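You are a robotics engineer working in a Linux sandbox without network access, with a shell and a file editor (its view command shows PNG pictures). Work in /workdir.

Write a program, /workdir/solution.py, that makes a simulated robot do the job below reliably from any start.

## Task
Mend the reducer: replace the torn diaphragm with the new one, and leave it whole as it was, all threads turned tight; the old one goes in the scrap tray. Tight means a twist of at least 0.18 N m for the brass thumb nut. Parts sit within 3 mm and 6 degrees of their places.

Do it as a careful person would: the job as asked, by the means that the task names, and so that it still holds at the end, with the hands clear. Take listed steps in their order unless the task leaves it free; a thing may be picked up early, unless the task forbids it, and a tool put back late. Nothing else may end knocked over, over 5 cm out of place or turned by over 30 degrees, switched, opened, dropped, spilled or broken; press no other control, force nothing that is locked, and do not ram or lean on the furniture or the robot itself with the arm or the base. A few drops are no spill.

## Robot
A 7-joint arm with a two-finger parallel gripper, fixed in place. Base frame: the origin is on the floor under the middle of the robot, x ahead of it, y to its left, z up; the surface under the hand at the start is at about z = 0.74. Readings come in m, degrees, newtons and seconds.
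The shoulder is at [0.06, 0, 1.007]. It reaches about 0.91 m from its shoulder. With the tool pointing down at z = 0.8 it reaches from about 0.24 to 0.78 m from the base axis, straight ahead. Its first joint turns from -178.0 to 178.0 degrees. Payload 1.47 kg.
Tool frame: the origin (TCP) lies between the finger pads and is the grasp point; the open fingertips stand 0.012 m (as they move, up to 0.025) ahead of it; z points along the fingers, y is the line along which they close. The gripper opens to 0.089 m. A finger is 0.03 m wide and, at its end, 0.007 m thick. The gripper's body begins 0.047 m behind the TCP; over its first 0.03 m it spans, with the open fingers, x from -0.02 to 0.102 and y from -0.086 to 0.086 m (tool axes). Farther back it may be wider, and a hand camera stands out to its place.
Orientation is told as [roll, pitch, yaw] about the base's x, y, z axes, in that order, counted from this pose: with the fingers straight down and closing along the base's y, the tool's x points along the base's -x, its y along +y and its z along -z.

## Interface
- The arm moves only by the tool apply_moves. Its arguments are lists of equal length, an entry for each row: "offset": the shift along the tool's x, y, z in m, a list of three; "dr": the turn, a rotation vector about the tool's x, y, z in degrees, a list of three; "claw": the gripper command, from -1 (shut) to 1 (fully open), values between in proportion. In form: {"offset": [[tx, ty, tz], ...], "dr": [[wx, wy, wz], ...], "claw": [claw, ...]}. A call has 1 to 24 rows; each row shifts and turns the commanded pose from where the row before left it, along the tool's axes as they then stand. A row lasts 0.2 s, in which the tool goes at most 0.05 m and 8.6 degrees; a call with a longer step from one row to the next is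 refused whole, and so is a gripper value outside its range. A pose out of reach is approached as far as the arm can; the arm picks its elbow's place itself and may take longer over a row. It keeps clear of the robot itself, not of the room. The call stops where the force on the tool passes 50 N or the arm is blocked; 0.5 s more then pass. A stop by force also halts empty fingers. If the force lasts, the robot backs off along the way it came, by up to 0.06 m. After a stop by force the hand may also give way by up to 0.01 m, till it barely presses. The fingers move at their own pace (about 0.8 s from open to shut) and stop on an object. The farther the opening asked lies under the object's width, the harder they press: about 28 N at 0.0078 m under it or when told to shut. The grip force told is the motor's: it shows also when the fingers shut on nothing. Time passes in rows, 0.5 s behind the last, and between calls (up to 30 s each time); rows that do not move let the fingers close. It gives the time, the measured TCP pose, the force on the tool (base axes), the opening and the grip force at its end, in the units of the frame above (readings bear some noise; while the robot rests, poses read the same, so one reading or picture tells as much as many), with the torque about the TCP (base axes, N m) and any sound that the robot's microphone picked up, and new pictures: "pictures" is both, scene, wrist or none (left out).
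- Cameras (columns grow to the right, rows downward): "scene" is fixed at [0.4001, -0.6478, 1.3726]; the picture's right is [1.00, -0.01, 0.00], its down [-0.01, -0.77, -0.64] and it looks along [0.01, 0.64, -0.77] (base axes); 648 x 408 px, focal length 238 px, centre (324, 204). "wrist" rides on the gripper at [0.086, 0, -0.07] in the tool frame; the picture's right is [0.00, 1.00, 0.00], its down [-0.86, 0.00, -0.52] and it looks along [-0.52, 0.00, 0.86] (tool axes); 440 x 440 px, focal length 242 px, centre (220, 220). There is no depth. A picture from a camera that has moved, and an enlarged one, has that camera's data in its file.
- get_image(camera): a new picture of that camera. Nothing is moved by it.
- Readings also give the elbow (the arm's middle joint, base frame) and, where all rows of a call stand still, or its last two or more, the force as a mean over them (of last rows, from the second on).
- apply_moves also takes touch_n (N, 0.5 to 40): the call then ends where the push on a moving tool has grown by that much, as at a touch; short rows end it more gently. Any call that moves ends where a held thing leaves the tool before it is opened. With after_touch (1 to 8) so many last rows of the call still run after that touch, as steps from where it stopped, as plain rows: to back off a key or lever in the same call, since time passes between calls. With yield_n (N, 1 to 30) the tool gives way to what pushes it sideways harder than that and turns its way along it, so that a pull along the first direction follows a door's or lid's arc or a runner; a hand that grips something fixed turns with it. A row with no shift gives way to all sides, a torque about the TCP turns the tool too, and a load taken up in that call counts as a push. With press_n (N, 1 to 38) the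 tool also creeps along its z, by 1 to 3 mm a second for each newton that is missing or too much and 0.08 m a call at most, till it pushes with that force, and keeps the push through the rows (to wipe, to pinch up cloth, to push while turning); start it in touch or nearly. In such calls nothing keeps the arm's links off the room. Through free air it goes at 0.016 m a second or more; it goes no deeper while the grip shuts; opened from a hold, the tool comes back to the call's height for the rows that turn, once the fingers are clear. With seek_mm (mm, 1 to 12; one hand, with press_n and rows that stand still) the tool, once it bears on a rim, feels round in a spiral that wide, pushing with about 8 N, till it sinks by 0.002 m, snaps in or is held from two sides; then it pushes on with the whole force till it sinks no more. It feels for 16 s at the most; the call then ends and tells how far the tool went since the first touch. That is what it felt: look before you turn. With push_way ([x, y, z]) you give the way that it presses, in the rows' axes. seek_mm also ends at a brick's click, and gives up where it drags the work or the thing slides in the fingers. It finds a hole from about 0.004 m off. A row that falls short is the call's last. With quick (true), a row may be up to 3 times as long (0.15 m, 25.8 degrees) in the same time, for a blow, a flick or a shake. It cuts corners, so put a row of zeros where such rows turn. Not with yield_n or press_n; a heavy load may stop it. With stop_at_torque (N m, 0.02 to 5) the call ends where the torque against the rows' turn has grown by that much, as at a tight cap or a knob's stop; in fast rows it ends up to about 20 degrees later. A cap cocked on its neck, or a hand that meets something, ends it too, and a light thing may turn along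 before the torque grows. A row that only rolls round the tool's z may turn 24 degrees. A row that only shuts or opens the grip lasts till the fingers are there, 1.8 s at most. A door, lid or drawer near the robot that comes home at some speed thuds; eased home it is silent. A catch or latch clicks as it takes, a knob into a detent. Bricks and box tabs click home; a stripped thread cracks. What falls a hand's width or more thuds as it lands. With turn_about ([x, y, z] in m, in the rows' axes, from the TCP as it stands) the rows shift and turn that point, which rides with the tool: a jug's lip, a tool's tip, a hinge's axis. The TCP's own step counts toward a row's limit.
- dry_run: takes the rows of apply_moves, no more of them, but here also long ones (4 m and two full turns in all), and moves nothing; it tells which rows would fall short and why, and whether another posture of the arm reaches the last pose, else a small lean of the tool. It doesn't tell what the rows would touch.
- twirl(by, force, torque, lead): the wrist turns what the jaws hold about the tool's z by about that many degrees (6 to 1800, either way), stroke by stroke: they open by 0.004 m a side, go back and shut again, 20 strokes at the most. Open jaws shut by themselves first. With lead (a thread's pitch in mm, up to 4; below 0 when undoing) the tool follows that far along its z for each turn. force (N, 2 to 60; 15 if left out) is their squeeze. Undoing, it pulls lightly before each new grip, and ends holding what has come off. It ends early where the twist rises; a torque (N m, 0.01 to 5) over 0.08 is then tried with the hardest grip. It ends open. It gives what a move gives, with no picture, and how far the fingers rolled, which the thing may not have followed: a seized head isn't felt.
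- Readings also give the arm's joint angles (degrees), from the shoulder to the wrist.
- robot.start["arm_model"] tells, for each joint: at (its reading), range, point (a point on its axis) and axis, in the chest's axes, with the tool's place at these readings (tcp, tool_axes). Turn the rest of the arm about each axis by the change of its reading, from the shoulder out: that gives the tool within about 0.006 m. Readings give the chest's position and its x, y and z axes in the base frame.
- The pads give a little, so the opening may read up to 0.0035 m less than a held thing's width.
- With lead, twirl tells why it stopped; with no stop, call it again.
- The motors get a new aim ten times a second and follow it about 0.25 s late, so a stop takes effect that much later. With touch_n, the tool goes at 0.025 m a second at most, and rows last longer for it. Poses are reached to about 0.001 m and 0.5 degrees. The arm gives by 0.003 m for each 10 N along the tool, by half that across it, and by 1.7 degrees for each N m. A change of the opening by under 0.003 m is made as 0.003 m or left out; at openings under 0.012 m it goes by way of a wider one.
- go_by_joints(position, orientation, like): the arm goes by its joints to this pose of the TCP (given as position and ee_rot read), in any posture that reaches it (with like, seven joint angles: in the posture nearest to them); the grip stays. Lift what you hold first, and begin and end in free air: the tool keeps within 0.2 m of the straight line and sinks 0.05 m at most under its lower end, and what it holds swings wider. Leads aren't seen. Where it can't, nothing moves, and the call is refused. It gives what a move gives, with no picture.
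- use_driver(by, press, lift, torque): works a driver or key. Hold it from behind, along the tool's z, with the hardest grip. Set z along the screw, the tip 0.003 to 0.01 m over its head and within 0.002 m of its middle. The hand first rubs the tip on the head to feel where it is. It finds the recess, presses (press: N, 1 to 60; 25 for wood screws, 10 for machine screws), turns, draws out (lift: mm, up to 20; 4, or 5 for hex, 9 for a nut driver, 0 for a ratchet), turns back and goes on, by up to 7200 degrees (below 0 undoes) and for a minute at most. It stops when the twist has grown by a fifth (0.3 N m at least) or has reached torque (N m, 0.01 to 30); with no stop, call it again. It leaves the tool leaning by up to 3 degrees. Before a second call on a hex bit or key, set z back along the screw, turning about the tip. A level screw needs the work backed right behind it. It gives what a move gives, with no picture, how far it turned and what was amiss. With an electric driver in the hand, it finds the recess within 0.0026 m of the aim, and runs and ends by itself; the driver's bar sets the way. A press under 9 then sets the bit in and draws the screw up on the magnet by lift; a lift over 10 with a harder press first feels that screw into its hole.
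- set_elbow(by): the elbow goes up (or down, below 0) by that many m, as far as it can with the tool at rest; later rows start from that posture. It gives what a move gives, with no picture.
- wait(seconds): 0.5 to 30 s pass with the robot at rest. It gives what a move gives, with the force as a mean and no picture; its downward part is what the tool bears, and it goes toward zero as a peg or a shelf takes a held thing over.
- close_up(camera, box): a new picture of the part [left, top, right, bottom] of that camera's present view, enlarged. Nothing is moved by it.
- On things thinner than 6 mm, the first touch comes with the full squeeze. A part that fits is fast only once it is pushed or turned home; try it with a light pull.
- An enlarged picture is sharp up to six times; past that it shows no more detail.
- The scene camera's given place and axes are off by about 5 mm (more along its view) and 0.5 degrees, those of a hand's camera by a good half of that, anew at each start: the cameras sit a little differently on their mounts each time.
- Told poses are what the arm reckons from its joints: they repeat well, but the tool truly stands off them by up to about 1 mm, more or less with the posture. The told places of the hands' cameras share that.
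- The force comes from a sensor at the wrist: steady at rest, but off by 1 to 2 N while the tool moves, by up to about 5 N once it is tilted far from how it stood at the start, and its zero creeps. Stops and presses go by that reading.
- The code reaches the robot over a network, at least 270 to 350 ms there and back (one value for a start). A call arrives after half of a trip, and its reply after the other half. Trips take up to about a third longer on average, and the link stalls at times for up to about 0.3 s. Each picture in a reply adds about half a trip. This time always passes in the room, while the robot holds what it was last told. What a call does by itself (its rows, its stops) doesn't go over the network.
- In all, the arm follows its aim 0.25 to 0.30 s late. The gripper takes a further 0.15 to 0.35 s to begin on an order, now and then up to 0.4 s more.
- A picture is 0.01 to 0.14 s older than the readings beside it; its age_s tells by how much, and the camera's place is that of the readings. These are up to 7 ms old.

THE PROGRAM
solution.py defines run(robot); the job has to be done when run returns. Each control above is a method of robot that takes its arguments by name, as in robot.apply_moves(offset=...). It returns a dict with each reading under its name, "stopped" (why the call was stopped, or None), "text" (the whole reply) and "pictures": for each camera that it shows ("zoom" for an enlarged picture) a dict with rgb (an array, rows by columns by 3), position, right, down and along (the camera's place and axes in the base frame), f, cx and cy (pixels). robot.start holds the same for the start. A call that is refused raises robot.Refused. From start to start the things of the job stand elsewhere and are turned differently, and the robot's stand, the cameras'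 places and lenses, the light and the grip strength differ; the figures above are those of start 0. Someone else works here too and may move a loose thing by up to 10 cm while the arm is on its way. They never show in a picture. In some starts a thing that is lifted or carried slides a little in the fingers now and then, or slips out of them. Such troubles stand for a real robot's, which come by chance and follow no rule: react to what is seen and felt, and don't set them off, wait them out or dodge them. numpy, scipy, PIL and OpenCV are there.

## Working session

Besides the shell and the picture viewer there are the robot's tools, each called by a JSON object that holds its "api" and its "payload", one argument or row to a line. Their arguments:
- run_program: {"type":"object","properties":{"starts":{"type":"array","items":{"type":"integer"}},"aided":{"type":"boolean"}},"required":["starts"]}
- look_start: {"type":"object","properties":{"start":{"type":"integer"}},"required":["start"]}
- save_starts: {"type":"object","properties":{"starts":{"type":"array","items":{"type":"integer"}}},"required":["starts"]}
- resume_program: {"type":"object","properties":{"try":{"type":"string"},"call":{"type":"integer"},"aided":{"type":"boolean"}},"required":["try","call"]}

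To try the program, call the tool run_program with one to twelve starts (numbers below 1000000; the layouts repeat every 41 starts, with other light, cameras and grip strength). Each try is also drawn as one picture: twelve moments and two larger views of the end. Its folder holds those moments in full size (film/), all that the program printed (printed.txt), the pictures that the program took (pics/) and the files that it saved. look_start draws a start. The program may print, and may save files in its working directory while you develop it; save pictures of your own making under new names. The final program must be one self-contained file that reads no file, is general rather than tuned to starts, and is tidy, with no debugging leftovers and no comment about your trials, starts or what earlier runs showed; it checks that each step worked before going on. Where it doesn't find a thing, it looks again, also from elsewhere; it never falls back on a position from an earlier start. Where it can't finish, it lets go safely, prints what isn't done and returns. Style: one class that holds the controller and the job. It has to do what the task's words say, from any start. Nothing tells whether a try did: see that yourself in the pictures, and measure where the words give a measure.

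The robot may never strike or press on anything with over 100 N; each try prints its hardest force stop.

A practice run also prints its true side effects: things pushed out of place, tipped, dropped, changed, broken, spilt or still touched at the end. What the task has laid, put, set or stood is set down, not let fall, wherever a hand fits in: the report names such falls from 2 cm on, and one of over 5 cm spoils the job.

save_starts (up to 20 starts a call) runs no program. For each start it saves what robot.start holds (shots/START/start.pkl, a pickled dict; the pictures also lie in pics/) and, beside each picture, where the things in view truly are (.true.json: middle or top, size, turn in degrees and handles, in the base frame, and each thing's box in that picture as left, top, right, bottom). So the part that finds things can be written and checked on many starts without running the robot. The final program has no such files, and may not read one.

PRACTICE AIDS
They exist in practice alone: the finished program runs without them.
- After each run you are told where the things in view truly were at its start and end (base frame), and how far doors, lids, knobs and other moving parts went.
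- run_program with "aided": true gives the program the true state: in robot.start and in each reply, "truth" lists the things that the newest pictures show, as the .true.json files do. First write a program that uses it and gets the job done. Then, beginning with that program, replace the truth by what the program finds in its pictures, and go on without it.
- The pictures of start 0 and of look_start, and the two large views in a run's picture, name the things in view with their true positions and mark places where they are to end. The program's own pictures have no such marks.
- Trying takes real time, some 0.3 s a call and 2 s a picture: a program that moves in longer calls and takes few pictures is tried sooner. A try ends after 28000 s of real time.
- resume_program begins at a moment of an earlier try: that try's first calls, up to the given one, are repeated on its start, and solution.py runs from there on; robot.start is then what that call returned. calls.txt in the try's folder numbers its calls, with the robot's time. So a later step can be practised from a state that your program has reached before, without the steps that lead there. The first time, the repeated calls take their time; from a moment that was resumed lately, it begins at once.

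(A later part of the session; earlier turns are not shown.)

```bash
cd /workdir && cat src/a_head.py src/b_init.py src/k_handle.py
```

```text
"""Replace the torn diaphragm of a gas reducer.

The reducer is a stack on three studs: diaphragm, spring seat, spring, cover and three thumb
nuts. The stack is taken apart onto the bench, the old diaphragm is laid in the scrap tray, and
the stack is built up again on the new one. Every part is located by fitting its outline to
pictures of the wrist camera: before it is gripped, in the hand, and after it is put in place.

Poses are 4 x 4 matrices in the base frame. A part's origin is the middle of its underside.
Lengths are in metres, angles in degrees.
"""
from contextlib import suppress
from itertools import combinations, product
from types import SimpleNamespace as Record

import cv2
import numpy as np
from scipy.ndimage import binary_fill_holes, grey_closing
from scipy.optimize import least_squares
from scipy.spatial.distance import cdist
from scipy.spatial.transform import Rotation

UP = np.array([0.0, 0.0, 1.0])
NOMINAL_BENCH = 0.74
USUAL_BRIGHTNESS = 148

# The gripper and the arm.
FULL_OPENING = 0.0887
TIP_AHEAD = 0.025
PAD_HALF_WIDTH = 0.015
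FINGER_PLAY = 0.009
NUT_PLAY = 0.0065
SOFT_GRIP = 0.0115  # The opening that just holds the new diaphragm by its pin.
WRIST_BEHIND = 0.247
WRIST_ASIDE = 0.076
WRIST_REACH = (0.19, 0.635)
SPARE_REACH = 0.01  # Kept in reserve to make up for a part that sits askew in the fingers.
MOST_TURN = 135
LEAST_LEAN, MOST_LEAN = -32, 57
SIDE_GIVE = 0.0002
CLEARANCE = 0.01
PALM = list(product(np.linspace(-0.02, 0.102, 9), np.linspace(-0.086, 0.086, 11), [-0.047]))
WRIST = [*product([-0.058], (-0.03, 0, 0.03), np.linspace(-0.085, -0.19, 6)),
         *product([-0.11], (-0.05, 0, 0.05), (-0.22, -0.25))]

# The reducer. Heights are counted from the bench.
STUD_CIRCLE = 0.06
STUDS = [(STUD_CIRCLE * np.cos(a), STUD_CIRCLE * np.sin(a)) for a in np.radians([0, 120, 240])]
FLANGE_HEIGHT = 0.058
STUD_HEIGHT = 0.072
COVER_HEIGHT = 0.060
NUT_HEIGHT = 0.065
REDUCER_HEIGHT = 0.115
PITCH = 0.001
SNUG_TORQUE = 0.12
TIGHT_TORQUE = 0.21
AIMED_TORQUE = 0.28
PLATE_SIDE = 0.17
TRAY_SIDE = 0.165
TRAY_FLOOR = 0.004
TRAY_HEIGHT = 0.035
TRAY_SLIDE = 0.025
MOST_TRAY_SHIFT = 0.038
MAP_CELL = 0.005

# The parts. Solids are upright cylinders (x, y, radius, bottom, top) whose edges show in pictures;
# bulk is more of them that only hide things and take up room. Bores are the rims of holes (x, y,
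# radius, height). With blot, brass counts as one solid patch and only silhouettes are fitted. The
# fingers squeeze a band of the given width round the height "band", their tips reaching down to
# "tips". A part looks the same when turned by its period (0: round). It counts as found when the
# share "sure" of its outline lies on edges in two pictures.
SHAPES = {
    "nut": Record(
        solids=[(0, 0, 0.0127, 0.012, 0.025), (0, 0, 0.0105, 0.0, 0.003), (0, 0, 0.0068, 0.003, 0.012)],
        bulk=[],
        bores=[(0, 0, 0.0031, 0.025)],
        radius=0.013, height=0.025, width=0.026, band=0.0185, tips=0.008,
        period=0, blot=False, topples=True, sure=0.62),
    "cover": Record(
        solids=[(0, 0, 0.046, 0.0, 0.005), (0, 0, 0.024, 0.005, 0.043)]
        + [(x, y, 0.0115, 0.0, 0.005) for x, y in STUDS],
        bulk=[(0, 0, 0.008, 0.043, 0.055)],
        bores=[(x, y, 0.0036, 0.005) for x, y in STUDS],
        radius=0.072, height=0.055, width=0.048, band=0.03, tips=0.017,
        period=120, blot=False, topples=False, sure=0.45),
    "spring": Record(
        solids=[(0, 0, 0.0138, 0.001, 0.029)],
        bulk=[],
        bores=[],
        radius=0.014, height=0.03, width=0.028, band=0.018, tips=0.007,
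        period=0, blot=True, topples=True, sure=0.33),
    "seat": Record(
        solids=[(0, 0, 0.0185, 0.0, 0.009)],
        bulk=[(0, 0, 0.0105, 0.009, 0.015)],
        bores=[(0, 0, 0.0074, 0.015)],
        radius=0.0185, height=0.015, width=0.037, band=0.005, tips=0.0018,
        period=0, blot=False, topples=True, sure=0.55),
    "seat with spring": Record(
        solids=[(0, 0, 0.0185, 0.0, 0.009), (0, 0, 0.0138, 0.01, 0.038)],
        bulk=[],
        bores=[],
        radius=0.0185, height=0.039, width=0.037, band=0.005, tips=0.0018,
        period=0, blot=True, topples=False, sure=0.6),
    "diaphragm": Record(
        solids=[(0, 0, 0.046, 0.0, 0.002), (0, 0, 0.019, 0.002, 0.003), (0, 0, 0.007, 0.003, 0.0215)]
        + [(x, y, 0.0115, 0.0, 0.002) for x, y in STUDS],
        bulk=[],
        bores=[(x, y, 0.0036, 0.002) for x, y in STUDS],
        radius=0.072, height=0.022, width=0.014, band=0.013, tips=0.0045,
        period=120, blot=False, topples=False, sure=0.42),
}
TOPPLED = 45  # A part that is tilted more than this has fallen over.

# The room that the reducer's body (plate, flange, posts, studs, fittings) and the tray take up. The
# tray is gripped by a wall, whose width here includes the doubt about its place.
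SQUARE = [point for step in np.linspace(-0.5, 0.5, 21) for side in (-0.5, 0.5)
          for point in ((step, side), (side, step))]
BODY = Record(
    solids=[(0, 0, PLATE_SIDE / 2, 0.0, 0.01), (0, 0, 0.048, 0.0, FLANGE_HEIGHT)]
    + [(x, y, radius, 0.0, top) for x, y in STUDS for radius, top in ((0.012, FLANGE_HEIGHT), (0.003, STUD_HEIGHT))]
    + [(-out * x, -out * y, 0.016, 0.0, 0.045) for x, y in STUDS for out in (0.9, 1.2)],
    bulk=[(x * (PLATE_SIDE - 0.03), y * (PLATE_SIDE - 0.03), 0.015, 0.0, 0.01) for x, y in SQUARE])
TRAY = Record(
    solids=[(0, 0, TRAY_SIDE / 2, -TRAY_FLOOR, 0.0)],
    bulk=[(x * TRAY_SIDE, y * TRAY_SIDE, 0.005, 0.0, TRAY_HEIGHT - TRAY_FLOOR) for x, y in SQUARE],
    width=0.012, band=0.024, tips=0.016)

# How far a fitted pose may stray from its guess: three shifts and three turns.
STANDING = (0.003, 0.003, 0.002, 0.01, 0.01, 4)
LOOSE = (0.003, 0.003, 0.003, 4, 4, 4)
TUMBLED = (0.005, 0.005, 0.008, 12, 12, 12)
PINCHED = (0.0015, 0.001, 0.0005, 0.5, 3, 3)

# The share of a fitted outline that must lie on edges for a single picture to be trusted.
LEAST_SHARE = 0.38

# Shifts to try in turn where a part does not go onto its pin.
FEELERS = [0.0009 * np.array([x, y, 0]) for x, y in
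           ((0, 0), (1, 0), (-1, 0), (0, 1), (0, -1), (2, 0), (-2, 0), (1, 1.5), (-1, -1.5), (-1, 1.5), (1, -1.5))]


class Trouble(Exception):
    """A step of the job could not be done."""


class Setback(Trouble):
    """A step went wrong in a way that another attempt may mend."""


class ReducerJob:
    """The controller and the job."""

    def __init__(self, robot):
        self.robot = robot
        self.claw = 1.0
        self.tool = self.joints = self.opening = self.force = self.moment = None
        self.note(robot.start)
        self.shoulder = np.add(robot.start["chest position"], robot.start["arm_model"]["point"][1])

        picture = robot.start["pictures"]["wrist"]
        camera = self.pose(picture["position"])
        camera[:3, :3] = np.transpose([picture["right"], picture["down"], picture["along"]])
        self.camera_in_tool = np.linalg.inv(self.tool) @ camera
        self.mount = np.zeros(7)
        self.white_balance = np.ones(3, np.float32)

        self.bench = NOMINAL_BENCH
        self.base = self.tray = self.ground = self.bare = self.room = None
        self.tray_shift = np.zeros(3)
        self.parts = []
        self.scrap = self.held = self.in_hand = None

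    # ---------------------------------------------------------------- handling parts

    @staticmethod
    def by_ends(tool, pose):
        """Whether the fingers close along the axis of a part in this pose."""
        return abs(tool[:3, 1] @ pose[:3, 2]) > 0.9

    def grip_point(self, part, pose, tool):
        """The point of a part's axis that comes midway between the pads."""
        return self.middle(part, pose) if self.by_ends(tool, pose) else self.apply(pose, UP * part.shape.band)

    def grasp_pose(self, part, pose, heading, lean):
        """The tool pose that has the pads on the band of a part in this pose."""
        shape, angle = part.shape, np.radians(lean)
        band = self.grip_point(part, pose, self.hand(pose[:3, 3], heading))
        tool = self.hand(band, heading, lean)
        if self.tilt(pose) < TOPPLED:
            tool = self.turned(tool, band, self.turn_between(UP, pose[:3, 2]))
            depth, overlap = shape.band - shape.tips, 0.0
        else:
            depth, overlap = min(band[2] - self.lowest(part, pose) - 0.002, 0.015), 0.0015
        slope = abs(np.sin(angle)) + 1e-9
        aside = np.clip(PAD_HALF_WIDTH - (depth - overlap) / slope, 0, 0.01)  # Leaning pads reach deepest at a corner.
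        back = TIP_AHEAD + ((PAD_HALF_WIDTH - aside) * slope - depth) / np.cos(angle)
        return tool @ self.pose((np.copysign(aside, lean), 0, -back))

    def choose_grasp(self, part, pose, lean):
        """The best grasp of a part in this pose, leaning so much or more.

        A part that has fallen over is best gripped leaning away from its top, so that it can be turned
        far. Where things are in the way, the hand may lean otherwise, grip with the edge of its pads,
        or take a lying nut by its ends.
        """
        headings, options = self.outward(pose[:3, 3]) + np.arange(-90, 91, 15), []
        if self.tilt(pose) > TOPPLED:
            lean, on_side = 0, self.tilt(pose) < 180 - TOPPLED
            if on_side:
                any_side = part.kind == "nut" and abs(self.tilt(pose) - 90) < 20
                headings = self.bearing(pose[:3, 2]) + np.arange(0, 360, 90 if any_side else 180)
            options = [(more / 5 - 6, heading, LEAST_LEAN + more)
                       for heading in headings[:1 if on_side else None] for more in (0, 5, 10, 15)]
        for heading in headings:
            for more in range(0, 46, 2):
                if self.within_reach(self.grasp_pose(part, pose, heading, lean + more)):
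                    options.append((more / 10, heading, lean + more))
                    options += [(3 + abs(extra) / 10, heading, lean + more + extra) for extra in (12, 24, 36, -12, -24)]
                    break
        best, lowest = None, np.inf
        for (cost, heading, lean), offset in product(options, (0, -0.01, 0.01)):
            grasp = self.grasp_pose(part, pose, heading, lean)
            grasp[:3, 3] += offset * np.cross(UP, grasp[:3, 1])
            x, _, z = self.apply(np.linalg.inv(grasp) @ pose, UP * part.shape.band)
            off_pads = max(0.0, z - TIP_AHEAD - 0.0005, abs(x) - PAD_HALF_WIDTH + 0.003)
            cost += 300 * abs(offset) + 20000 * off_pads + 4 * self.by_ends(grasp, pose)
            cost += 20 * sum(np.allclose(grasp, other, atol=0.2) for other in part.blocked)
            if cost < lowest and (cost := cost + self.strain(grasp, part)) < lowest:
                best, lowest = grasp, cost
        if best is None:
            raise Setback(f"the {part.name} is out of reach")
        return best

    def approach(self, part, lean):
        """Bring the open hand over a part. Returns the grasp that it is lined up for."""
        grasp = self.choose_grasp(part, part.pose, lean)
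        way = part.pose[:3, 2] if self.tilt(part.pose) < TOPPLED else 1.3 * UP
        try:
            self.travel(self.pose(way * (part.shape.height - part.shape.tips + 0.015)) @ grasp,
                        part.shape.width + FINGER_PLAY)
        except Setback:
            part.blocked.append(grasp)
            raise
        return grasp

    def facing(self, target):
        """The held part's target, turned as suits the wrist best where the part's symmetry allows."""
        turn = self.outward(target[:3, 3]) - self.heading(self.tool_for(target))
        if period := self.held.shape.period:
            turn = period * round(turn / period)
        return self.turned(target, target[:3, 3], UP * turn)

    def tool_for(self, target, height=0.0):
        """The tool pose that brings the held part to this height over target."""
        return self.raised(target, height) @ np.linalg.inv(self.in_hand)

    def height_over(self, target):
        return (self.tool @ self.in_hand)[2, 3] - target[2, 3]

    def grip(self, part):
        """Shut the fingers on a part, which centres it between them and squares it with the pads."""
        self.set_opening(part.grip_opening)
        if not -0.0058 < self.opening - part.shape.width < 0.002:
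            self.set_opening(max(self.opening, part.shape.width) + FINGER_PLAY)
            part.astray = True
            part.blocked.append(self.tool)
            raise Setback(f"the fingers missed the {part.name}")
        in_hand = np.linalg.inv(self.tool) @ part.pose
        band, axis = self.grip_point(part, in_hand, self.pose()), in_hand[:3, 2]
        kept = (0, 1, 0) if self.by_ends(self.tool, part.pose) else (1, 0, 1)
        squared = self.turned(in_hand, band, self.turn_between(axis, axis * kept))
        self.in_hand = self.pose((0, -band[1], 0)) @ squared
        self.held, part.blocked = part, []

    def release(self, play=FINGER_PLAY):
        part, self.held = self.held, None
        part.pose = self.tool @ self.in_hand
        self.set_opening(part.shape.width + play)

    def easing(self, rest):
        """The shift that gives way to a sideways push on the hand, rest being the force without it."""
        push = (self.force - rest) * (1, 1, 0)
        return self.pose(np.clip(push * SIDE_GIVE, -0.001, 0.001) * (np.linalg.norm(push) > 0.8))

    def reach_down(self, part, grasp):
        """Lower the open fingers round a part, giving up if they meet anything short of its band."""
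        if not self.move(grasp, 0.004, touch_n=4):
            short = self.tool[2, 3] - grasp[2, 3]
            self.move(self.raised(self.tool, 0.001))
            if short > max(0.002, part.shape.band - part.shape.tips - 0.002):
                part.blocked.append(grasp)
                raise Setback(f"something is in the way of the {part.name}")

    def slide_tray(self, shift):
        """Take the tray by a wall and slide it on the bench."""
        tray, self.tray = self.tray, None
        wall = Record(name="scrap tray", shape=TRAY, blocked=[])
        spots = [tray @ self.pose(turn=UP * turn) @ self.pose((along, side * TRAY_SIDE, 0))
                 for turn, along, side in product(range(0, 360, 90), np.linspace(-0.05, 0.05, 5), (-0.5, 0.5))]
        grasps = [self.grasp_pose(wall, spot, self.bearing(spot[:3, 0]), lean)
                  for spot in spots for lean in range(0, 40, 5)]
        grasp = min(grasps, key=lambda tool: self.strain(tool, wall) + self.lean(tool) / 20
                    + 30 * abs(self.gap(tool[:3, 3], self.base[:3, 3]) - 0.15))
        self.tray = tray
        self.travel(self.raised(grasp, 0.03), TRAY.width + FINGER_PLAY)
        self.reach_down(wall, grasp)
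        self.set_opening(0.0)
        self.move(self.pose(shift) @ self.tool, 0.003, touch_n=5)
        self.tray_shift += self.tool[:3, 3] - grasp[:3, 3]
        self.set_opening(TRAY.width)
        self.find_tray()

    def make_room(self, part, grasp):
        """If the tray is in the way of a grasp, slide it off the part a little and raise a Setback."""
        distance, outward = self.off_tray(self.middle(part))
        cramped = part.blocked or self.intrusions(grasp, part, 0.004, loaded=False).max() > 0.003
        if cramped and 0 < distance < 0.04 and self.gap(self.tray_shift, outward * TRAY_SLIDE) < MOST_TRAY_SHIFT:
            part.astray, part.blocked = True, []
            self.find_tray()
            self.slide_tray(-outward * TRAY_SLIDE)
            raise Setback(f"the {part.name} lay against the scrap tray")

    def pick(self, part, grasp):
        """Grip a part from where locate left the hand, and ease it clear of the reducer."""
        self.make_room(part, grasp)
        self.reach_down(part, grasp)
        rest = self.force
        self.grip(part)
        if self.gap(part.pose[:3, 3], self.base[:3, 3]) > 0.1:
            return
        self.feel()
        for stage in range(4):
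            self.move(self.raised(self.easing(rest) @ self.tool, 0.004), 0.001, rest=True)
            if rest[2] - self.force[2] > 16:
                self.release()
                raise Setback(f"the {part.name} is stuck")
            if part.kind == "cover" and stage < 2:
                self.note(self.robot.wait(seconds=6))  # A diaphragm that clings to the cover sinks back.
        if (clear := self.hover(self.tool))[2, 3] > self.tool[2, 3]:
            self.move(clear, 0.008)

    def check_grip(self):
        """See how the part sits in the fingers: it may have swung, spun or sunk, and rubber is squashed.

        One picture hardly tells sinking from a shift aside; sinking is taken as the likelier.
        """
        part, expected = self.held, self.tool @ self.in_hand
        band = self.apply(expected, UP * part.shape.band)
        view = self.look(self.middle(part, expected), part.shape.radius + 0.02)
        most = 0 if self.by_ends(self.tool, expected) else 36 if part.shape.topples else 15
        swings = range(-most, most + 1, 3)
        spins = range(-25, 26, 2) if part.shape.period else []
        guesses = [self.turned(expected, band, turn)
                   for turn in (*np.outer(swings, self.tool[:3, 1]), *np.outer(spins, expected[:3, 2]))]
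        squashes = [1.0]
        if part.kind == "diaphragm":
            squashes = self.opening / part.shape.width + np.array([0, -0.02, 0.02, 0.04])
        best = 0.0
        for squash, sink in (*product(squashes, [0]), *product(squashes[:1], (0.005, 0.009, 0.013))):
            squeeze = self.tool @ np.diag([1, squash, 1, 1]) @ np.linalg.inv(self.tool)
            pose, share = self.fit([view], part, list(self.raised(squeeze, -sink) @ guesses),
                                   0.002 if sink else 0.008, PINCHED, self.tool[:3, :3])
            merit = share - 40 * self.gap(self.apply(pose, UP * part.shape.band), band) - 0.07 * bool(sink)
            if share > LEAST_SHARE and merit > best:
                found = np.linalg.inv(squeeze @ self.tool) @ pose
                turn = Rotation.align_vectors(found[:3, :3].T, np.eye(3))[0].as_rotvec(degrees=True)
                best, self.in_hand = merit, self.pose(found[:3, 3], turn)

    def lower(self, target):
        """Lower the held part till it bears, at about the target. Returns how far above that it stopped."""
        rest = self.force
        for _ in range(30):
            left, push = self.height_over(target), self.force - rest
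            if push[2] > 1.5 + min(1.5 * np.hypot(*push[:2]), 5) or left < -0.003:
                break
            stage = 0.002 if push[2] > 0.8 else np.clip(left + 0.001, 0.0015, 0.003)
            self.move(self.raised(self.easing(rest) @ self.tool, -stage), 0.001, rest=True)
        return self.height_over(target)

    def set_down(self, target):
        """Lower the held part at target till it or a fingertip touches, and let go."""
        def grounded():
            tool = self.tool_for(target)
            return self.raised(tool, np.clip(self.intrusions(tool, self.held, 0).max(), -0.012, 0.012))

        self.carry(self.raised(grounded(), 0.014))
        self.check_grip()
        if not LEAST_LEAN - 3 < self.lean(self.tool_for(target)) < MOST_LEAN + 3:
            target = self.tool @ self.in_hand
            target = self.raised(target, self.bench - self.lowest(self.held, target))
        if self.move(self.raised(grounded(), 0.006), 0.004, touch_n=4):
            self.move(self.raised(self.tool, -0.009), 0.001, touch_n=3)
        if self.tool[2, 3] > grounded()[2, 3] + 0.007:
            raise Setback(f"something is in the way under the {self.held.name}")
        self.release()

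    def choose_place(self, part):
        """Look for a bare place for a part, or for the tray if it is scrap."""
        if part is self.scrap:
            self.find_tray()
            part.place = self.tray
            return
        for _ in range(3):
            aim = self.free_place(part)[:3, 3]
            self.travel(self.vantage(aim, 0.3, lean=10), None if self.held else FULL_OPENING)
            self.map_bench(self.look())
            part.place = self.free_place(part)
            if self.gap(part.place[:3, 3], aim) < 0.05:
                return

    def park(self):
        """Put the held part in its place: standing, turned as it was, or else nearer to standing than before."""
        part, axis = self.held, self.in_hand[:3, 2]
        lean = self.wrap(self.bearing((-axis[2], axis[0])) - 30) + 30
        if part is self.scrap:
            self.set_down(self.amid_tray())
        elif self.by_ends(self.pose(), self.in_hand):
            self.set_down(self.righted(90))
        elif LEAST_LEAN < lean < 35:
            self.set_down(self.facing(part.place @ self.pose(turn=UP * self.bearing(part.pose[:3, 0]))))
        else:
            self.set_down(self.righted(lean))

    def amid_tray(self):
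        """The pose of the held part that keeps it farthest from the tray's walls."""
        turn = self.outward(self.tray[:3, 3]) - self.heading(self.tool)
        target = self.upright(self.tool @ self.in_hand, turn)
        x, y, radius, _, _ = self.cylinders(self.held.shape, np.linalg.inv(self.tray) @ target).T
        middle = [((line - radius).min() + (line + radius).max()) / 2 for line in (x, y)]
        target[:3, 3] -= self.tray[:3, :2] @ middle + UP * (target[2, 3] - self.tray[2, 3])
        return target

    def righted(self, lean):
        """The pose on its place for a held part that would stand with the hand at this lean.

        If the hand cannot lean nearly so far, the part goes on its side, turned for a better grasp.
        """
        part, point = self.held, self.held.place[:3, 3]
        stands = LEAST_LEAN - 20 < lean < MOST_LEAN + 20
        lean = np.clip(lean if stands else lean - np.copysign(90, lean), LEAST_LEAN, MOST_LEAN)
        options = []
        for turn in range(-90, 91, 30):
            target = self.hand(point, self.outward(point) + turn, lean) @ self.in_hand
            bottom = self.lowest(part, target)
            target[:3, 3] += point - np.append(self.apply(target, UP * part.shape.band)[:2], bottom)
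            cost = self.strain(self.tool_for(target), part)
            if not stands:
                cost += self.strain(self.grasp_pose(part, target, self.bearing(target[:3, 2]), LEAST_LEAN), part)
            options.append((cost, target))
        return min(options, key=lambda option: option[0])[1]

    def insert(self):
        """Slide the held part down its pins to its home.

        Gripped rubber is too squashed for that: it is let go on the tips of the pins and slides down by itself.
        """
        part, home = self.held, self.facing(self.held.home)
        self.carry(self.tool_for(home, part.lead + 0.012))
        self.check_grip()
        if not self.reaches(self.tool_for(home, part.lead + 0.012), SPARE_REACH):
            raise Setback(f"the {part.name} has swung in the fingers")
        self.move(self.tool_for(home, self.height_over(home) - 0.002))
        self.move(self.tool_for(home, part.lead + 0.006), 0.004, touch_n=5)
        for shift in FEELERS[:1 if part.grip_opening else None]:
            self.check_grip()
            self.move(self.tool_for(home @ self.pose(shift), part.lead + 0.002), 0.002, rest=True)
            left = self.lower(home)
            if left < 0.004 or part.grip_opening:
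                self.release()
                return
            self.move(self.raised(self.tool, max(part.lead - left, 0) + 0.007), 0.002)
        raise Setback(f"the {part.name} does not go into its place")
```

```bash
cd /workdir && cat src/d_motion.py src/n_nuts.py src/t_job.py src/z_main.py
```

```text
    # ---------------------------------------------------------------- the arm

    def outward(self, point):
        return self.bearing(np.asarray(point) - self.shoulder)

    def hand(self, position, heading, lean=0.0):
        """A tool pose: the camera's side towards heading, the fingers leaning that way from straight down."""
        return self.pose(position, UP * heading) @ self.pose(turn=(0, -lean, 0)) @ np.diag([1.0, -1.0, -1.0, 1.0])

    def heading(self, tool):
        """The tool's heading, taken within half a turn of the outward direction."""
        outward = self.outward(tool[:3, 3])
        return outward + self.wrap(self.bearing(tool[:3, 1]) + 90 - outward)

    @staticmethod
    def lean(tool):
        return float(np.degrees(np.arcsin(tool[2, 0])))

    def reaches(self, tool, stretch=0.0):
        x, y, z = self.apply(np.linalg.inv(tool), self.shoulder)
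        return WRIST_REACH[0] <= np.hypot(np.hypot(x, y) - WRIST_ASIDE, z + WRIST_BEHIND) <= WRIST_REACH[1] + stretch

    def note(self, reply):
        """Take over the readings of a reply."""
        self.tool = self.pose(reply["position"])
        self.tool[:3, :3] = Rotation.from_euler("xyz", reply["ee_rot"], degrees=True).as_matrix() * (-1, 1, -1)
        self.opening = reply["width"]
        self.force = np.array(reply.get("mean force") or reply["ft_force"])
        self.moment = np.array(reply["moment"])
        self.joints = reply["joint angles"]

    def follow(self, path, **options):
        """Move through these poses, one for each row. Tells whether the end was reached without a stop."""
        steps = [np.linalg.inv(a) @ b for a, b in zip([self.tool] + path, path)]
        for first in range(0, len(steps), 24):
            rows = steps[first:first + 24]
            reply = self.robot.apply_moves(
                offset=[row[:3, 3].round(6).tolist() for row in rows],
                dr=[Rotation.from_matrix(row[:3, :3]).as_rotvec(degrees=True).round(4).tolist() for row in rows],
                claw=[self.claw] * len(rows), **options)
            self.note(reply)
            self.check_load(reply["stopped"])
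            if reply["stopped"]:
                return False
        return True

    def check_load(self, stopped):
        """Raise a Setback if the held part has left the fingers or is caught on something."""
        if self.held and ("left the tool" in (stopped or "") or self.opening < self.held.shape.width - 0.006):
            self.lose_load()
        if self.held and np.linalg.norm(self.force) > 25:
            name = self.held.name
            self.release()
            raise Setback(f"the {name} is caught")

    def lose_load(self):
        """Give the held part up for lost. Whatever the fingers have shut on instead is set down."""
        part, self.held = self.held, None
        part.pose, part.astray = self.tool @ self.in_hand, True
        self.note(self.robot.wait(seconds=2))
        if self.opening > part.grip_opening + 0.003:
            self.move(self.raised(self.tool, self.bench - self.tool[2, 3]), 0.002, touch_n=3)
        self.set_opening(self.opening + FINGER_PLAY)
        raise Setback(f"the {part.name} slipped out of the fingers")

    def line(self, start, goal, step, turn=8.0):
        """The poses on the straight way from start to goal; the wrist never rolls through its limit."""
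        first, last = self.heading(start), self.heading(goal)
        unturned = [self.pose(turn=-UP * angle)[:3, :3] @ end[:3, :3] for angle, end in ((first, start), (last, goal))]
        tip = Rotation.from_matrix(unturned[1] @ unturned[0].T).as_rotvec(degrees=True)
        shift = goal[:3, 3] - start[:3, 3]
        swing = np.hypot(abs(last - first) + abs(tip[2]), np.hypot(tip[0], tip[1]))
        count = int(max(np.linalg.norm(shift) / step, swing / turn)) + 1
        path = []
        for share in np.arange(1, count + 1) / count:
            pose = self.pose(start[:3, 3] + share * shift, UP * (first + share * (last - first)))
            pose[:3, :3] = pose[:3, :3] @ self.pose(turn=share * tip)[:3, :3] @ unturned[0]
            path.append(pose)
        return path

    def move(self, goal, step=0.02, rest=False, **options):
        """Go straight to goal; with rest, stand there for a steady reading of the force.

        The arm makes no turn finer than half a degree, so such a turn is left out.
        """
        turn = Rotation.from_matrix(self.tool[:3, :3] @ goal[:3, :3].T).as_rotvec(degrees=True)
        if np.linalg.norm(turn) < 0.45:
            goal = self.turned(goal, self.apply(goal, UP * TIP_AHEAD), turn)
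        return self.follow(self.line(self.tool, goal, step) + [goal] * 3 * rest, **options)

    def take_posture(self, tool):
        """Go to a pose in free air with the elbow up, or in the present posture if there is no way to that."""
        angles = Rotation.from_matrix(tool[:3, :3] * (-1, 1, -1)).as_euler("xyz", degrees=True)
        try:
            self.note(self.robot.go_by_joints(position=tool[:3, 3].tolist(), orientation=angles.tolist(),
                                              like=[self.outward(tool[:3, 3]), 0, 0, 90, 0, 80, 0]))
        except self.robot.Refused:
            self.move(tool)

    def overhead(self, tool):
        """The pose, raised till fingers and load pass over the reducer."""
        lowest = self.apply(tool, [(x, 0, TIP_AHEAD) for x in (-PAD_HALF_WIDTH, PAD_HALF_WIDTH)])[:, 2].min()
        if self.held:
            rim = self.circle(8) * self.held.shape.radius
            lowest = min(lowest, self.apply(tool @ self.in_hand, rim)[:, 2].min())
        return self.raised(tool, max(0.0, self.bench + REDUCER_HEIGHT + 0.012 - lowest))

    def travel(self, goal, opening=None):
        """Go up, across and down to goal; once they are up, empty fingers take this opening."""
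        top, across = self.overhead(self.tool), self.overhead(goal)
        free = top[2, 3] < self.tool[2, 3] + 0.003 or self.move(top, 0.015)
        if opening is not None:
            self.claw = self.claw_for(opening)
        if free and not self.held and abs(self.joints[2]) > 35:
            self.move(self.raised(top, 0.04))
            self.take_posture(self.tool)
        free = free and self.move(across, 0.025 if self.held else 0.035)
        if not (free and (across[2, 3] == goal[2, 3] or self.move(goal, 0.01, touch_n=6))):
            raise Setback("the arm was stopped on its way")

    @staticmethod
    def claw_for(opening):
        return float(np.clip(2 * opening / FULL_OPENING - 1, -1, 1))

    def set_opening(self, opening):
        self.claw = self.claw_for(opening)
        self.follow([self.tool])

    def feel(self):
        """The steady force on the tool."""
        self.follow([self.tool] * 2)
        return self.force

    def vantage(self, point, distance, heading=None, lean=20.0):
        """A tool pose from which the wrist camera sees point, clear of the fingers and their load."""
        aside = np.radians(5 if self.held else 23)
        ahead = self.camera_in_tool[:3, 3] + distance * np.array([-np.sin(aside), 0, np.cos(aside)])
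        heading = self.outward(point) if heading is None else heading
        tools = [self.overhead(self.hand(point, heading, lean + more) @ self.pose(-ahead))
                 for more in sorted(range(-24, 46, 3), key=abs)]
        return next(filter(self.reaches, tools), tools[0])

    # ---------------------------------------------------------------- room for the hand

    @staticmethod
    def finger_boxes(opening):
        """Boxes in the tool frame, as pairs of corners, that enclose the fingers."""
        inner = opening / 2 + 0.0004
        tip = np.interp(opening, [0.03, 0.045, 0.06, FULL_OPENING], [0.025, 0.024, 0.0215, 0.0125])
        sections = ((0.016, inner + 0.008, tip - 0.06, tip + 0.001), (0.016, inner + 0.014, tip - 0.06, tip - 0.015),
                    (0.016, inner + 0.024, tip - 0.075, tip - 0.042), (0.02, 0.09, -0.1, tip - 0.064))
        return [((-x, side * inner, back), (x, side * outer, front))
                for x, outer, back, front in sections for side in (-1, 1)]

    def intrusions(self, tool, part, margin, loaded=True):
        """How deep points of the hand round a part, and of its load, reach into things grown sideways by margin."""
        boxes = self.finger_boxes(part.shape.width)
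        if not loaded:
            boxes += self.finger_boxes(part.shape.width + FINGER_PLAY)
        points = [(x, y, b[2]) for a, b in boxes
                  for x in np.linspace(a[0], b[0], 5) for y in np.linspace(a[1], b[1], 3)]
        probes = np.insert(self.apply(tool, points + PALM + WRIST), 2, 0.0, axis=1)
        if loaded:
            probes = np.vstack([probes, self.cylinders(part.shape, tool @ self.in_hand)[:, :4]])
        things = [(BODY, self.base), (TRAY, self.tray)]
        things += [(other.shape, other.pose) for other in self.parts if other is not part]
        things = np.vstack([self.cylinders(shape, pose) for shape, pose in things if pose is not None])
        near = cdist(probes[:, :2], things[:, :2]) < probes[:, 2:3] + things[:, 2] + margin
        return np.where(near, things[:, 4], self.bench).max(axis=1) - probes[:, 3]

    def within_reach(self, tool):
        """Whether the arm can come down to this pose from above."""
        turn = abs(self.heading(tool) - self.outward(tool[:3, 3]))
        return (turn <= MOST_TURN and self.lean(tool) < MOST_LEAN + 1
                and self.reaches(tool) and self.reaches(self.raised(self.overhead(tool), 0.01)))

    def strain(self, tool, part):
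        """How ill a tool pose at a part suits, for things in the way and for the turn of the wrist."""
        if not self.within_reach(tool):
            return np.inf
        turn = abs(self.heading(tool) - self.outward(tool[:3, 3]))
        return np.maximum(self.intrusions(tool, part, 0.002, loaded=False) - 0.001, 0).sum() / 0.002 + turn / 90

    def hover(self, tool):
        """The pose at the height where hand and load just pass over what is under them."""
        load = self.cylinders(self.held.shape, tool @ self.in_hand)
        cells = np.clip((load[:, :2] - self.ground[0, 0, :2]) / MAP_CELL + 0.5, 0, len(self.room) - 1).astype(int)
        cluttered = np.any(self.room[cells[:, 1], cells[:, 0]] < load[:, 2] + CLEARANCE)
        over_clutter = self.bench + 0.02 * cluttered - load[:, 3].min()
        return self.raised(tool, max(self.intrusions(tool, self.held, CLEARANCE).max(), over_clutter) + CLEARANCE)

    def off_tray(self, point):
        """How far a point lies outside the nearest wall of the tray, and that wall's outward direction."""
        outward = max(self.circle(4) @ self.tray[:3, :3].T, key=(point - self.tray[:3, 3]).dot)
        return (point - self.tray[:3, 3]) @ outward - TRAY_SIDE / 2, outward

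    def chain(self, stops, step, turn):
        return [tool for a, b in zip(stops, stops[1:]) for tool in self.line(a, b, step, turn)]

    def lowest_way(self, goal):
        """The path to goal, straight or round the reducer, that keeps the held part low and over open bench."""
        def risk(tool):
            load = (tool @ self.in_hand)[:3, 3]
            cramped = self.off_tray(load)[0] < 0.04
            return (load[2] - self.bench + 0.07 * cramped) ** 3 + (not self.reaches(tool))

        def exposure(stops):
            return sum(risk(self.hover(tool)) for tool in self.chain(stops, 0.01, 180))

        level = self.raised(goal, self.tool[2, 3] - goal[2, 3])
        straight = self.line(self.tool, level, 0.01)
        halfway = straight[len(straight) // 2]
        detours = [[self.tool, self.pose((point - halfway[:3, 3]) * (1, 1, 0)) @ halfway, level]
                   for radius in (0.12, 0.16) for point in self.apply(self.base, radius * self.circle(24))]
        stops = min([[self.tool, level]] + detours, key=lambda stops: exposure(stops) * (1 + 0.15 * len(stops)))
        tools = np.array([self.hover(tool) for tool in [self.tool] + self.chain(stops, 0.005, 2.6)])
        tools[:, 2, 3] = grey_closing(tools[:, 2, 3], 13, mode="nearest")
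        path = self.chain([self.tool, *tools], 0.0051, 2.7)
        return path[2:-1:3] + path[-1:]

    def carry(self, goal):
        if not (self.follow(self.lowest_way(goal), touch_n=8) and self.move(goal, 0.005, touch_n=6)):
            raise Setback("the arm was stopped on its way")

    # ---------------------------------------------------------------- the threads

    def stroke_room(self, nut):
        """How far the hand must lean to reach a nut's stud, and how far it can then turn to either side."""
        top, outward = self.raised(nut.home, 0.06), self.outward(nut.home[:3, 3])
        if self.reaches(self.grasp_pose(nut, top, outward, 0)):
            return 0, MOST_TURN
        poses = [(top, 0), (nut.home, -60), (nut.home, 60)]
        for lean in range(4, 30):
            if all(self.reaches(self.grasp_pose(nut, pose, outward + turn, lean - 2)) for pose, turn in poses):
                return lean, 60
        raise Trouble(f"the stud of the {nut.name} is out of reach")

    def swing(self, centre, angle, rise=0.0, pace=22.5, rest=False, **options):
        """Turn the hand about the upright through centre, anticlockwise from above, rising as it goes."""
        if self.tilt(self.tool) > 179 and self.gap(centre, self.tool[:3, 3]) < 0.001:
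            count = int(np.ceil(abs(angle) / pace))
            path = [self.tool @ self.pose(-UP * rise * share, -UP * angle * share)
                    for share in np.arange(1, count + 1) / count]
        else:
            count = int(np.ceil(abs(angle) / min(pace, 8.0)))
            path = [self.pose(centre + UP * rise * share, UP * angle * share) @ self.pose(-centre) @ self.tool
                    for share in np.arange(1, count + 1) / count]
        return self.follow(path + path[-1:] * 3 * rest, **options)

    def turn_nut(self, angle, extra_rise=0.0, **options):
        """Turn the held nut along its thread. Tells whether it went all the way."""
        centre = (self.tool @ self.in_hand)[:3, 3]
        return self.swing(centre, angle, PITCH * angle / 360 + extra_rise, **options)

    def wind(self, nut, rise, turn, lean):
        """Put the open fingers round a nut on its stud, the hand turned this far from outward."""
        if self.held:
            self.release(NUT_PLAY)
        nut.pose = self.raised(nut.home, rise)
        heading = self.outward(nut.home[:3, 3]) + turn
        if abs(heading - self.heading(self.tool)) > 2:
            self.swing(nut.home[:3, 3] if lean else self.tool[:3, 3], heading - self.heading(self.tool))
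        grasp = self.grasp_pose(nut, nut.pose, self.heading(self.tool), lean)
        if np.abs(self.apply(grasp - self.tool, [UP * 0.02, -UP * 0.03])).max() > 0.0008:
            self.move(grasp)

    def straddle(self, nut, rise, lean):
        """Bring the open fingers down round a nut on its stud."""
        grasp = self.grasp_pose(nut, self.raised(nut.home, rise), self.outward(nut.home[:3, 3]), lean)
        if self.gap(grasp[:3, 3], self.tool[:3, 3]) > 0.003 or abs(self.heading(grasp) - self.heading(self.tool)) > 5:
            self.travel(self.raised(grasp, 0.025))
        self.set_opening(nut.shape.width + 0.006)
        self.reach_down(nut, grasp)

    def comes_off(self, rest):
        """Pull lightly on the held nut, rest being the force without a pull. Tells whether it came."""
        clear = self.tool[2, 3] + 0.005
        for _ in range(8):
            if rest[2] - self.force[2] > 2.5:
                break
            if self.tool[2, 3] > clear:
                return True
            self.move(self.raised(self.easing(rest) @ self.tool, 0.002), 0.001, rest=True)
        return False

    def unscrew(self, nut):
        """Turn a nut off its stud, stroke by stroke, and keep it in the hand."""
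        lean, half = self.stroke_room(nut)
        rise = max(0.0, nut.pose[2, 3] - nut.home[2, 3])
        self.straddle(nut, rise, lean)
        loosening = 40
        while rise < 0.012:
            self.wind(nut, min(rise, 0.007), -half, lean)
            rest = self.force
            self.grip(nut)
            if loosening:
                self.turn_nut(loosening, pace=4)
            self.turn_nut(2 * half - loosening, 0.002, rest=True)
            rise, loosening = rise + PITCH * half / 180, 0
            if self.comes_off(rest):
                return
        self.release()
        raise Trouble(f"the {nut.name} does not come off")

    def start_thread(self, nut):
        """Set the held nut on its stud and turn it till a light pull shows that the thread has caught."""
        _, half = self.stroke_room(nut)
        stud = self.raised(nut.home, STUD_HEIGHT - NUT_HEIGHT)
        self.carry(self.tool_for(self.facing(stud), 0.014))
        for shift in FEELERS:
            self.check_grip()
            start = self.facing(self.pose(shift) @ stud)
            stroke = [self.tool_for(start @ self.pose(turn=UP * half * share)) for share in (1, 0.5, 0, -0.5, -1)]
            if not all(self.reaches(tool, SPARE_REACH) and self.lean(tool) > -8 for tool in stroke):
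                raise Setback(f"the {nut.name} has swung in the fingers")
            self.move(self.raised(stroke[0], 0.007))
            self.move(self.raised(stroke[0], 0.002), 0.002, rest=True)
            rest = self.force
            self.lower(self.raised(stud, -0.002))
            self.turn_nut(-2 * half, -0.0003, pace=12, stop_at_torque=SNUG_TORQUE)
            if not self.comes_off(rest):
                return
            self.move(self.raised(stroke[2], 0.007))
        raise Setback(f"the thread of the {nut.name} does not catch")

    def run_down(self, nut, rise):
        """Turn a nut down its stud till it is snug."""
        lean, half = self.stroke_room(nut)
        while rise > -0.004:
            self.wind(nut, max(rise, 0.0), half, lean)
            self.grip(nut)
            if not self.turn_nut(-2 * half, pace=22.5 if rise > 0.002 else 11.5, stop_at_torque=SNUG_TORQUE):
                self.release(NUT_PLAY)
                return
            rise -= PITCH * half / 180
        self.release(NUT_PLAY)
        raise Setback(f"the {nut.name} turns without getting tight")

    def twist(self, nut):
        """The torque on the hand about a nut's stud, anticlockwise from above."""
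        return (self.moment + np.cross(self.tool[:3, 3] - nut.home[:3, 3], self.force))[2]

    def tighten(self, nut):
        """Turn a snug nut on, a little at a time, till the wrist feels the full torque.

        The torque trembles while the nut turns, so it is taken as the mean of the last few readings.
        """
        lean, _ = self.stroke_room(nut)
        self.straddle(nut, 0.0, lean)
        self.wind(nut, 0.0, 45, lean)
        rest, readings, highest = self.twist(nut), [], 0.0
        self.grip(nut)
        while highest < AIMED_TORQUE and len(readings) < 40:
            self.turn_nut(-2, pace=1)
            readings.append(self.twist(nut) - rest)
            highest = max(highest, sum(readings[-4:]) / 4)
        self.release(NUT_PLAY)
        if highest < TIGHT_TORQUE:
            self.run_down(nut, 0.0)
            raise Setback(f"the {nut.name} does not get tight")
        print(f"The {nut.name} is tightened to {highest:.2f} N m.")

    # ---------------------------------------------------------------- the job

    def on_stud(self, part):
        return part.kind == "nut" and self.gap(part.pose[:3, 3], part.home[:3, 3]) < 0.002 and self.tilt(part.pose) < 5

    def least_lean(self, part):
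        """The lean to grip a part with, so that the hand reaches where it is to go."""
        if part is self.scrap:
            return self.lean(self.choose_grasp(part, self.tray, 0))
        return self.stroke_room(part)[0] if part.kind == "nut" else 0

    def take(self, part, grasp):
        if self.on_stud(part):
            self.unscrew(part)
        else:
            self.pick(part, grasp)

    def find(self, part):
        self.locate(part)
        part.place = self.pose(np.append(part.pose[:2, 3], self.bench))

    def remove(self, part):
        """Take a part off the reducer, until it is seen on its place on the bench or in the tray."""
        self.choose_place(part)
        for _ in range(6):
            grasp = self.locate(part, self.least_lean(part))
            if self.sits_at(part, part.place, 0.04):
                return
            self.take(part, grasp)
            self.park()
            if part is self.scrap:
                self.choose_place(part)
        raise Trouble(f"the {part.name} does not stay where it is put")

    def refit(self, part):
        """Put a part on the reducer, until it is seen sitting in its home."""
        if part.under and not part.shape.period:
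            part.home = self.pose(np.append(part.under.pose[:2, 3] - part.home[:2, 3], 0)) @ part.home
        for _ in range(8):
            fell = part.astray
            grasp = self.locate(part, self.least_lean(part))
            if self.sits_at(part, part.home, 0.003 if part.kind == "spring" else 0.0022):
                return
            askew = part.under and (fell or self.gap(part.pose[:3, 3], self.base[:3, 3]) < 0.1)
            awkward = self.tilt(part.pose) > 5 or abs(self.lean(grasp) - self.least_lean(part)) > 11
            if askew or awkward and not part.shape.period and not self.on_stud(part):
                self.remove(part)
                if askew:
                    self.refit(part.under)
                continue
            self.take(part, grasp)
            if part.kind == "nut":
                self.start_thread(part)
                self.run_down(part, 0.005)
            else:
                self.insert()
        raise Trouble(f"the {part.name} does not sit in its place")

    def remove_spring(self, spring):
        """The spring goes with its seat, unless it has fallen off."""
        if "spring" not in spring.under.kind:
            if spring.pose is None:
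                spring.pose, spring.astray = spring.under.pose, True
            self.remove(spring)

    def refit_spring(self, spring):
        if spring.pose is None:
            spring.pose = spring.home
        self.refit(spring)

    def steps(self):
        """The job as a list of (what is to be done, method, part)."""
        nuts = [self.add_part(f"{which} thumb nut", "nut", "brass", (x, y, NUT_HEIGHT))
                for which, (x, y) in zip(("far", "left", "right"), STUDS)]
        old = self.add_part("torn diaphragm", "diaphragm", "brown", UP * FLANGE_HEIGHT)
        new = self.add_part("new diaphragm", "diaphragm", "red", UP * FLANGE_HEIGHT, 0.014)
        seat = self.add_part("spring seat", "seat with spring", "white", UP * (FLANGE_HEIGHT + 0.003), 0.019, new)
        spring = self.add_part("spring", "spring", "brass", UP * (FLANGE_HEIGHT + 0.012), 0.01, seat)
        cover = self.add_part("cover", "cover", "black", UP * COVER_HEIGHT, 0.04, spring)
        self.scrap, new.grip_opening = old, SOFT_GRIP
        new.pose = spring.pose = None
        cover.place = self.free_place(cover)
        return [("find", self.find, new),
                *[("take off", self.remove, part) for part in (*nuts, cover, seat)],
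                ("take off", self.remove_spring, spring),
                ("scrap", self.remove, old),
                ("fit", self.refit, new),
                ("fit", self.refit, seat),
                ("fit", self.refit_spring, spring),
                ("fit", self.refit, cover),
                *[("screw on", self.refit, nut) for nut in nuts],
                *[("tighten", self.tighten, nut) for nut in nuts]]

    def attempt(self, method, part, tries=10):
        """Do a step. After a setback, put down what the hand holds and begin the step again."""
        for left in reversed(range(tries)):
            try:
                if self.held:
                    self.choose_place(self.held)
                    self.park()
                method(part)
                return
            except Setback as setback:
                if not left:
                    raise
                print(f"Trying again: {setback}.")

    def withdraw(self):
        """Leave the hand empty and clear of everything."""
        with suppress(Trouble, self.robot.Refused):
            if self.held:
                self.choose_place(self.held)
                self.park()
        with suppress(Trouble, self.robot.Refused):
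            if self.held:
                self.move(self.raised(self.tool, -self.height_over(self.base)), 0.004, touch_n=4)
                self.release()
        with suppress(Trouble, self.robot.Refused):
            self.travel(self.vantage(self.base[:3, 3], 0.34))

    def run(self):
        steps = None
        try:
            self.find_reducer()
            self.survey_bench()
            steps = self.steps()
            while steps:
                self.attempt(*steps[0][1:])
                del steps[0]
            print("The diaphragm is replaced and the reducer is whole and tight.")
        except (Trouble, self.robot.Refused) as trouble:
            undone = [f"{verb} the {part.name}" for verb, _, part in steps or []]
            print(f"Stopped: {trouble}. Not done: {', '.join(undone) or 'the whole job'}.")
        if self.base is not None:
            self.withdraw()


def run(robot):
    ReducerJob(robot).run()
```

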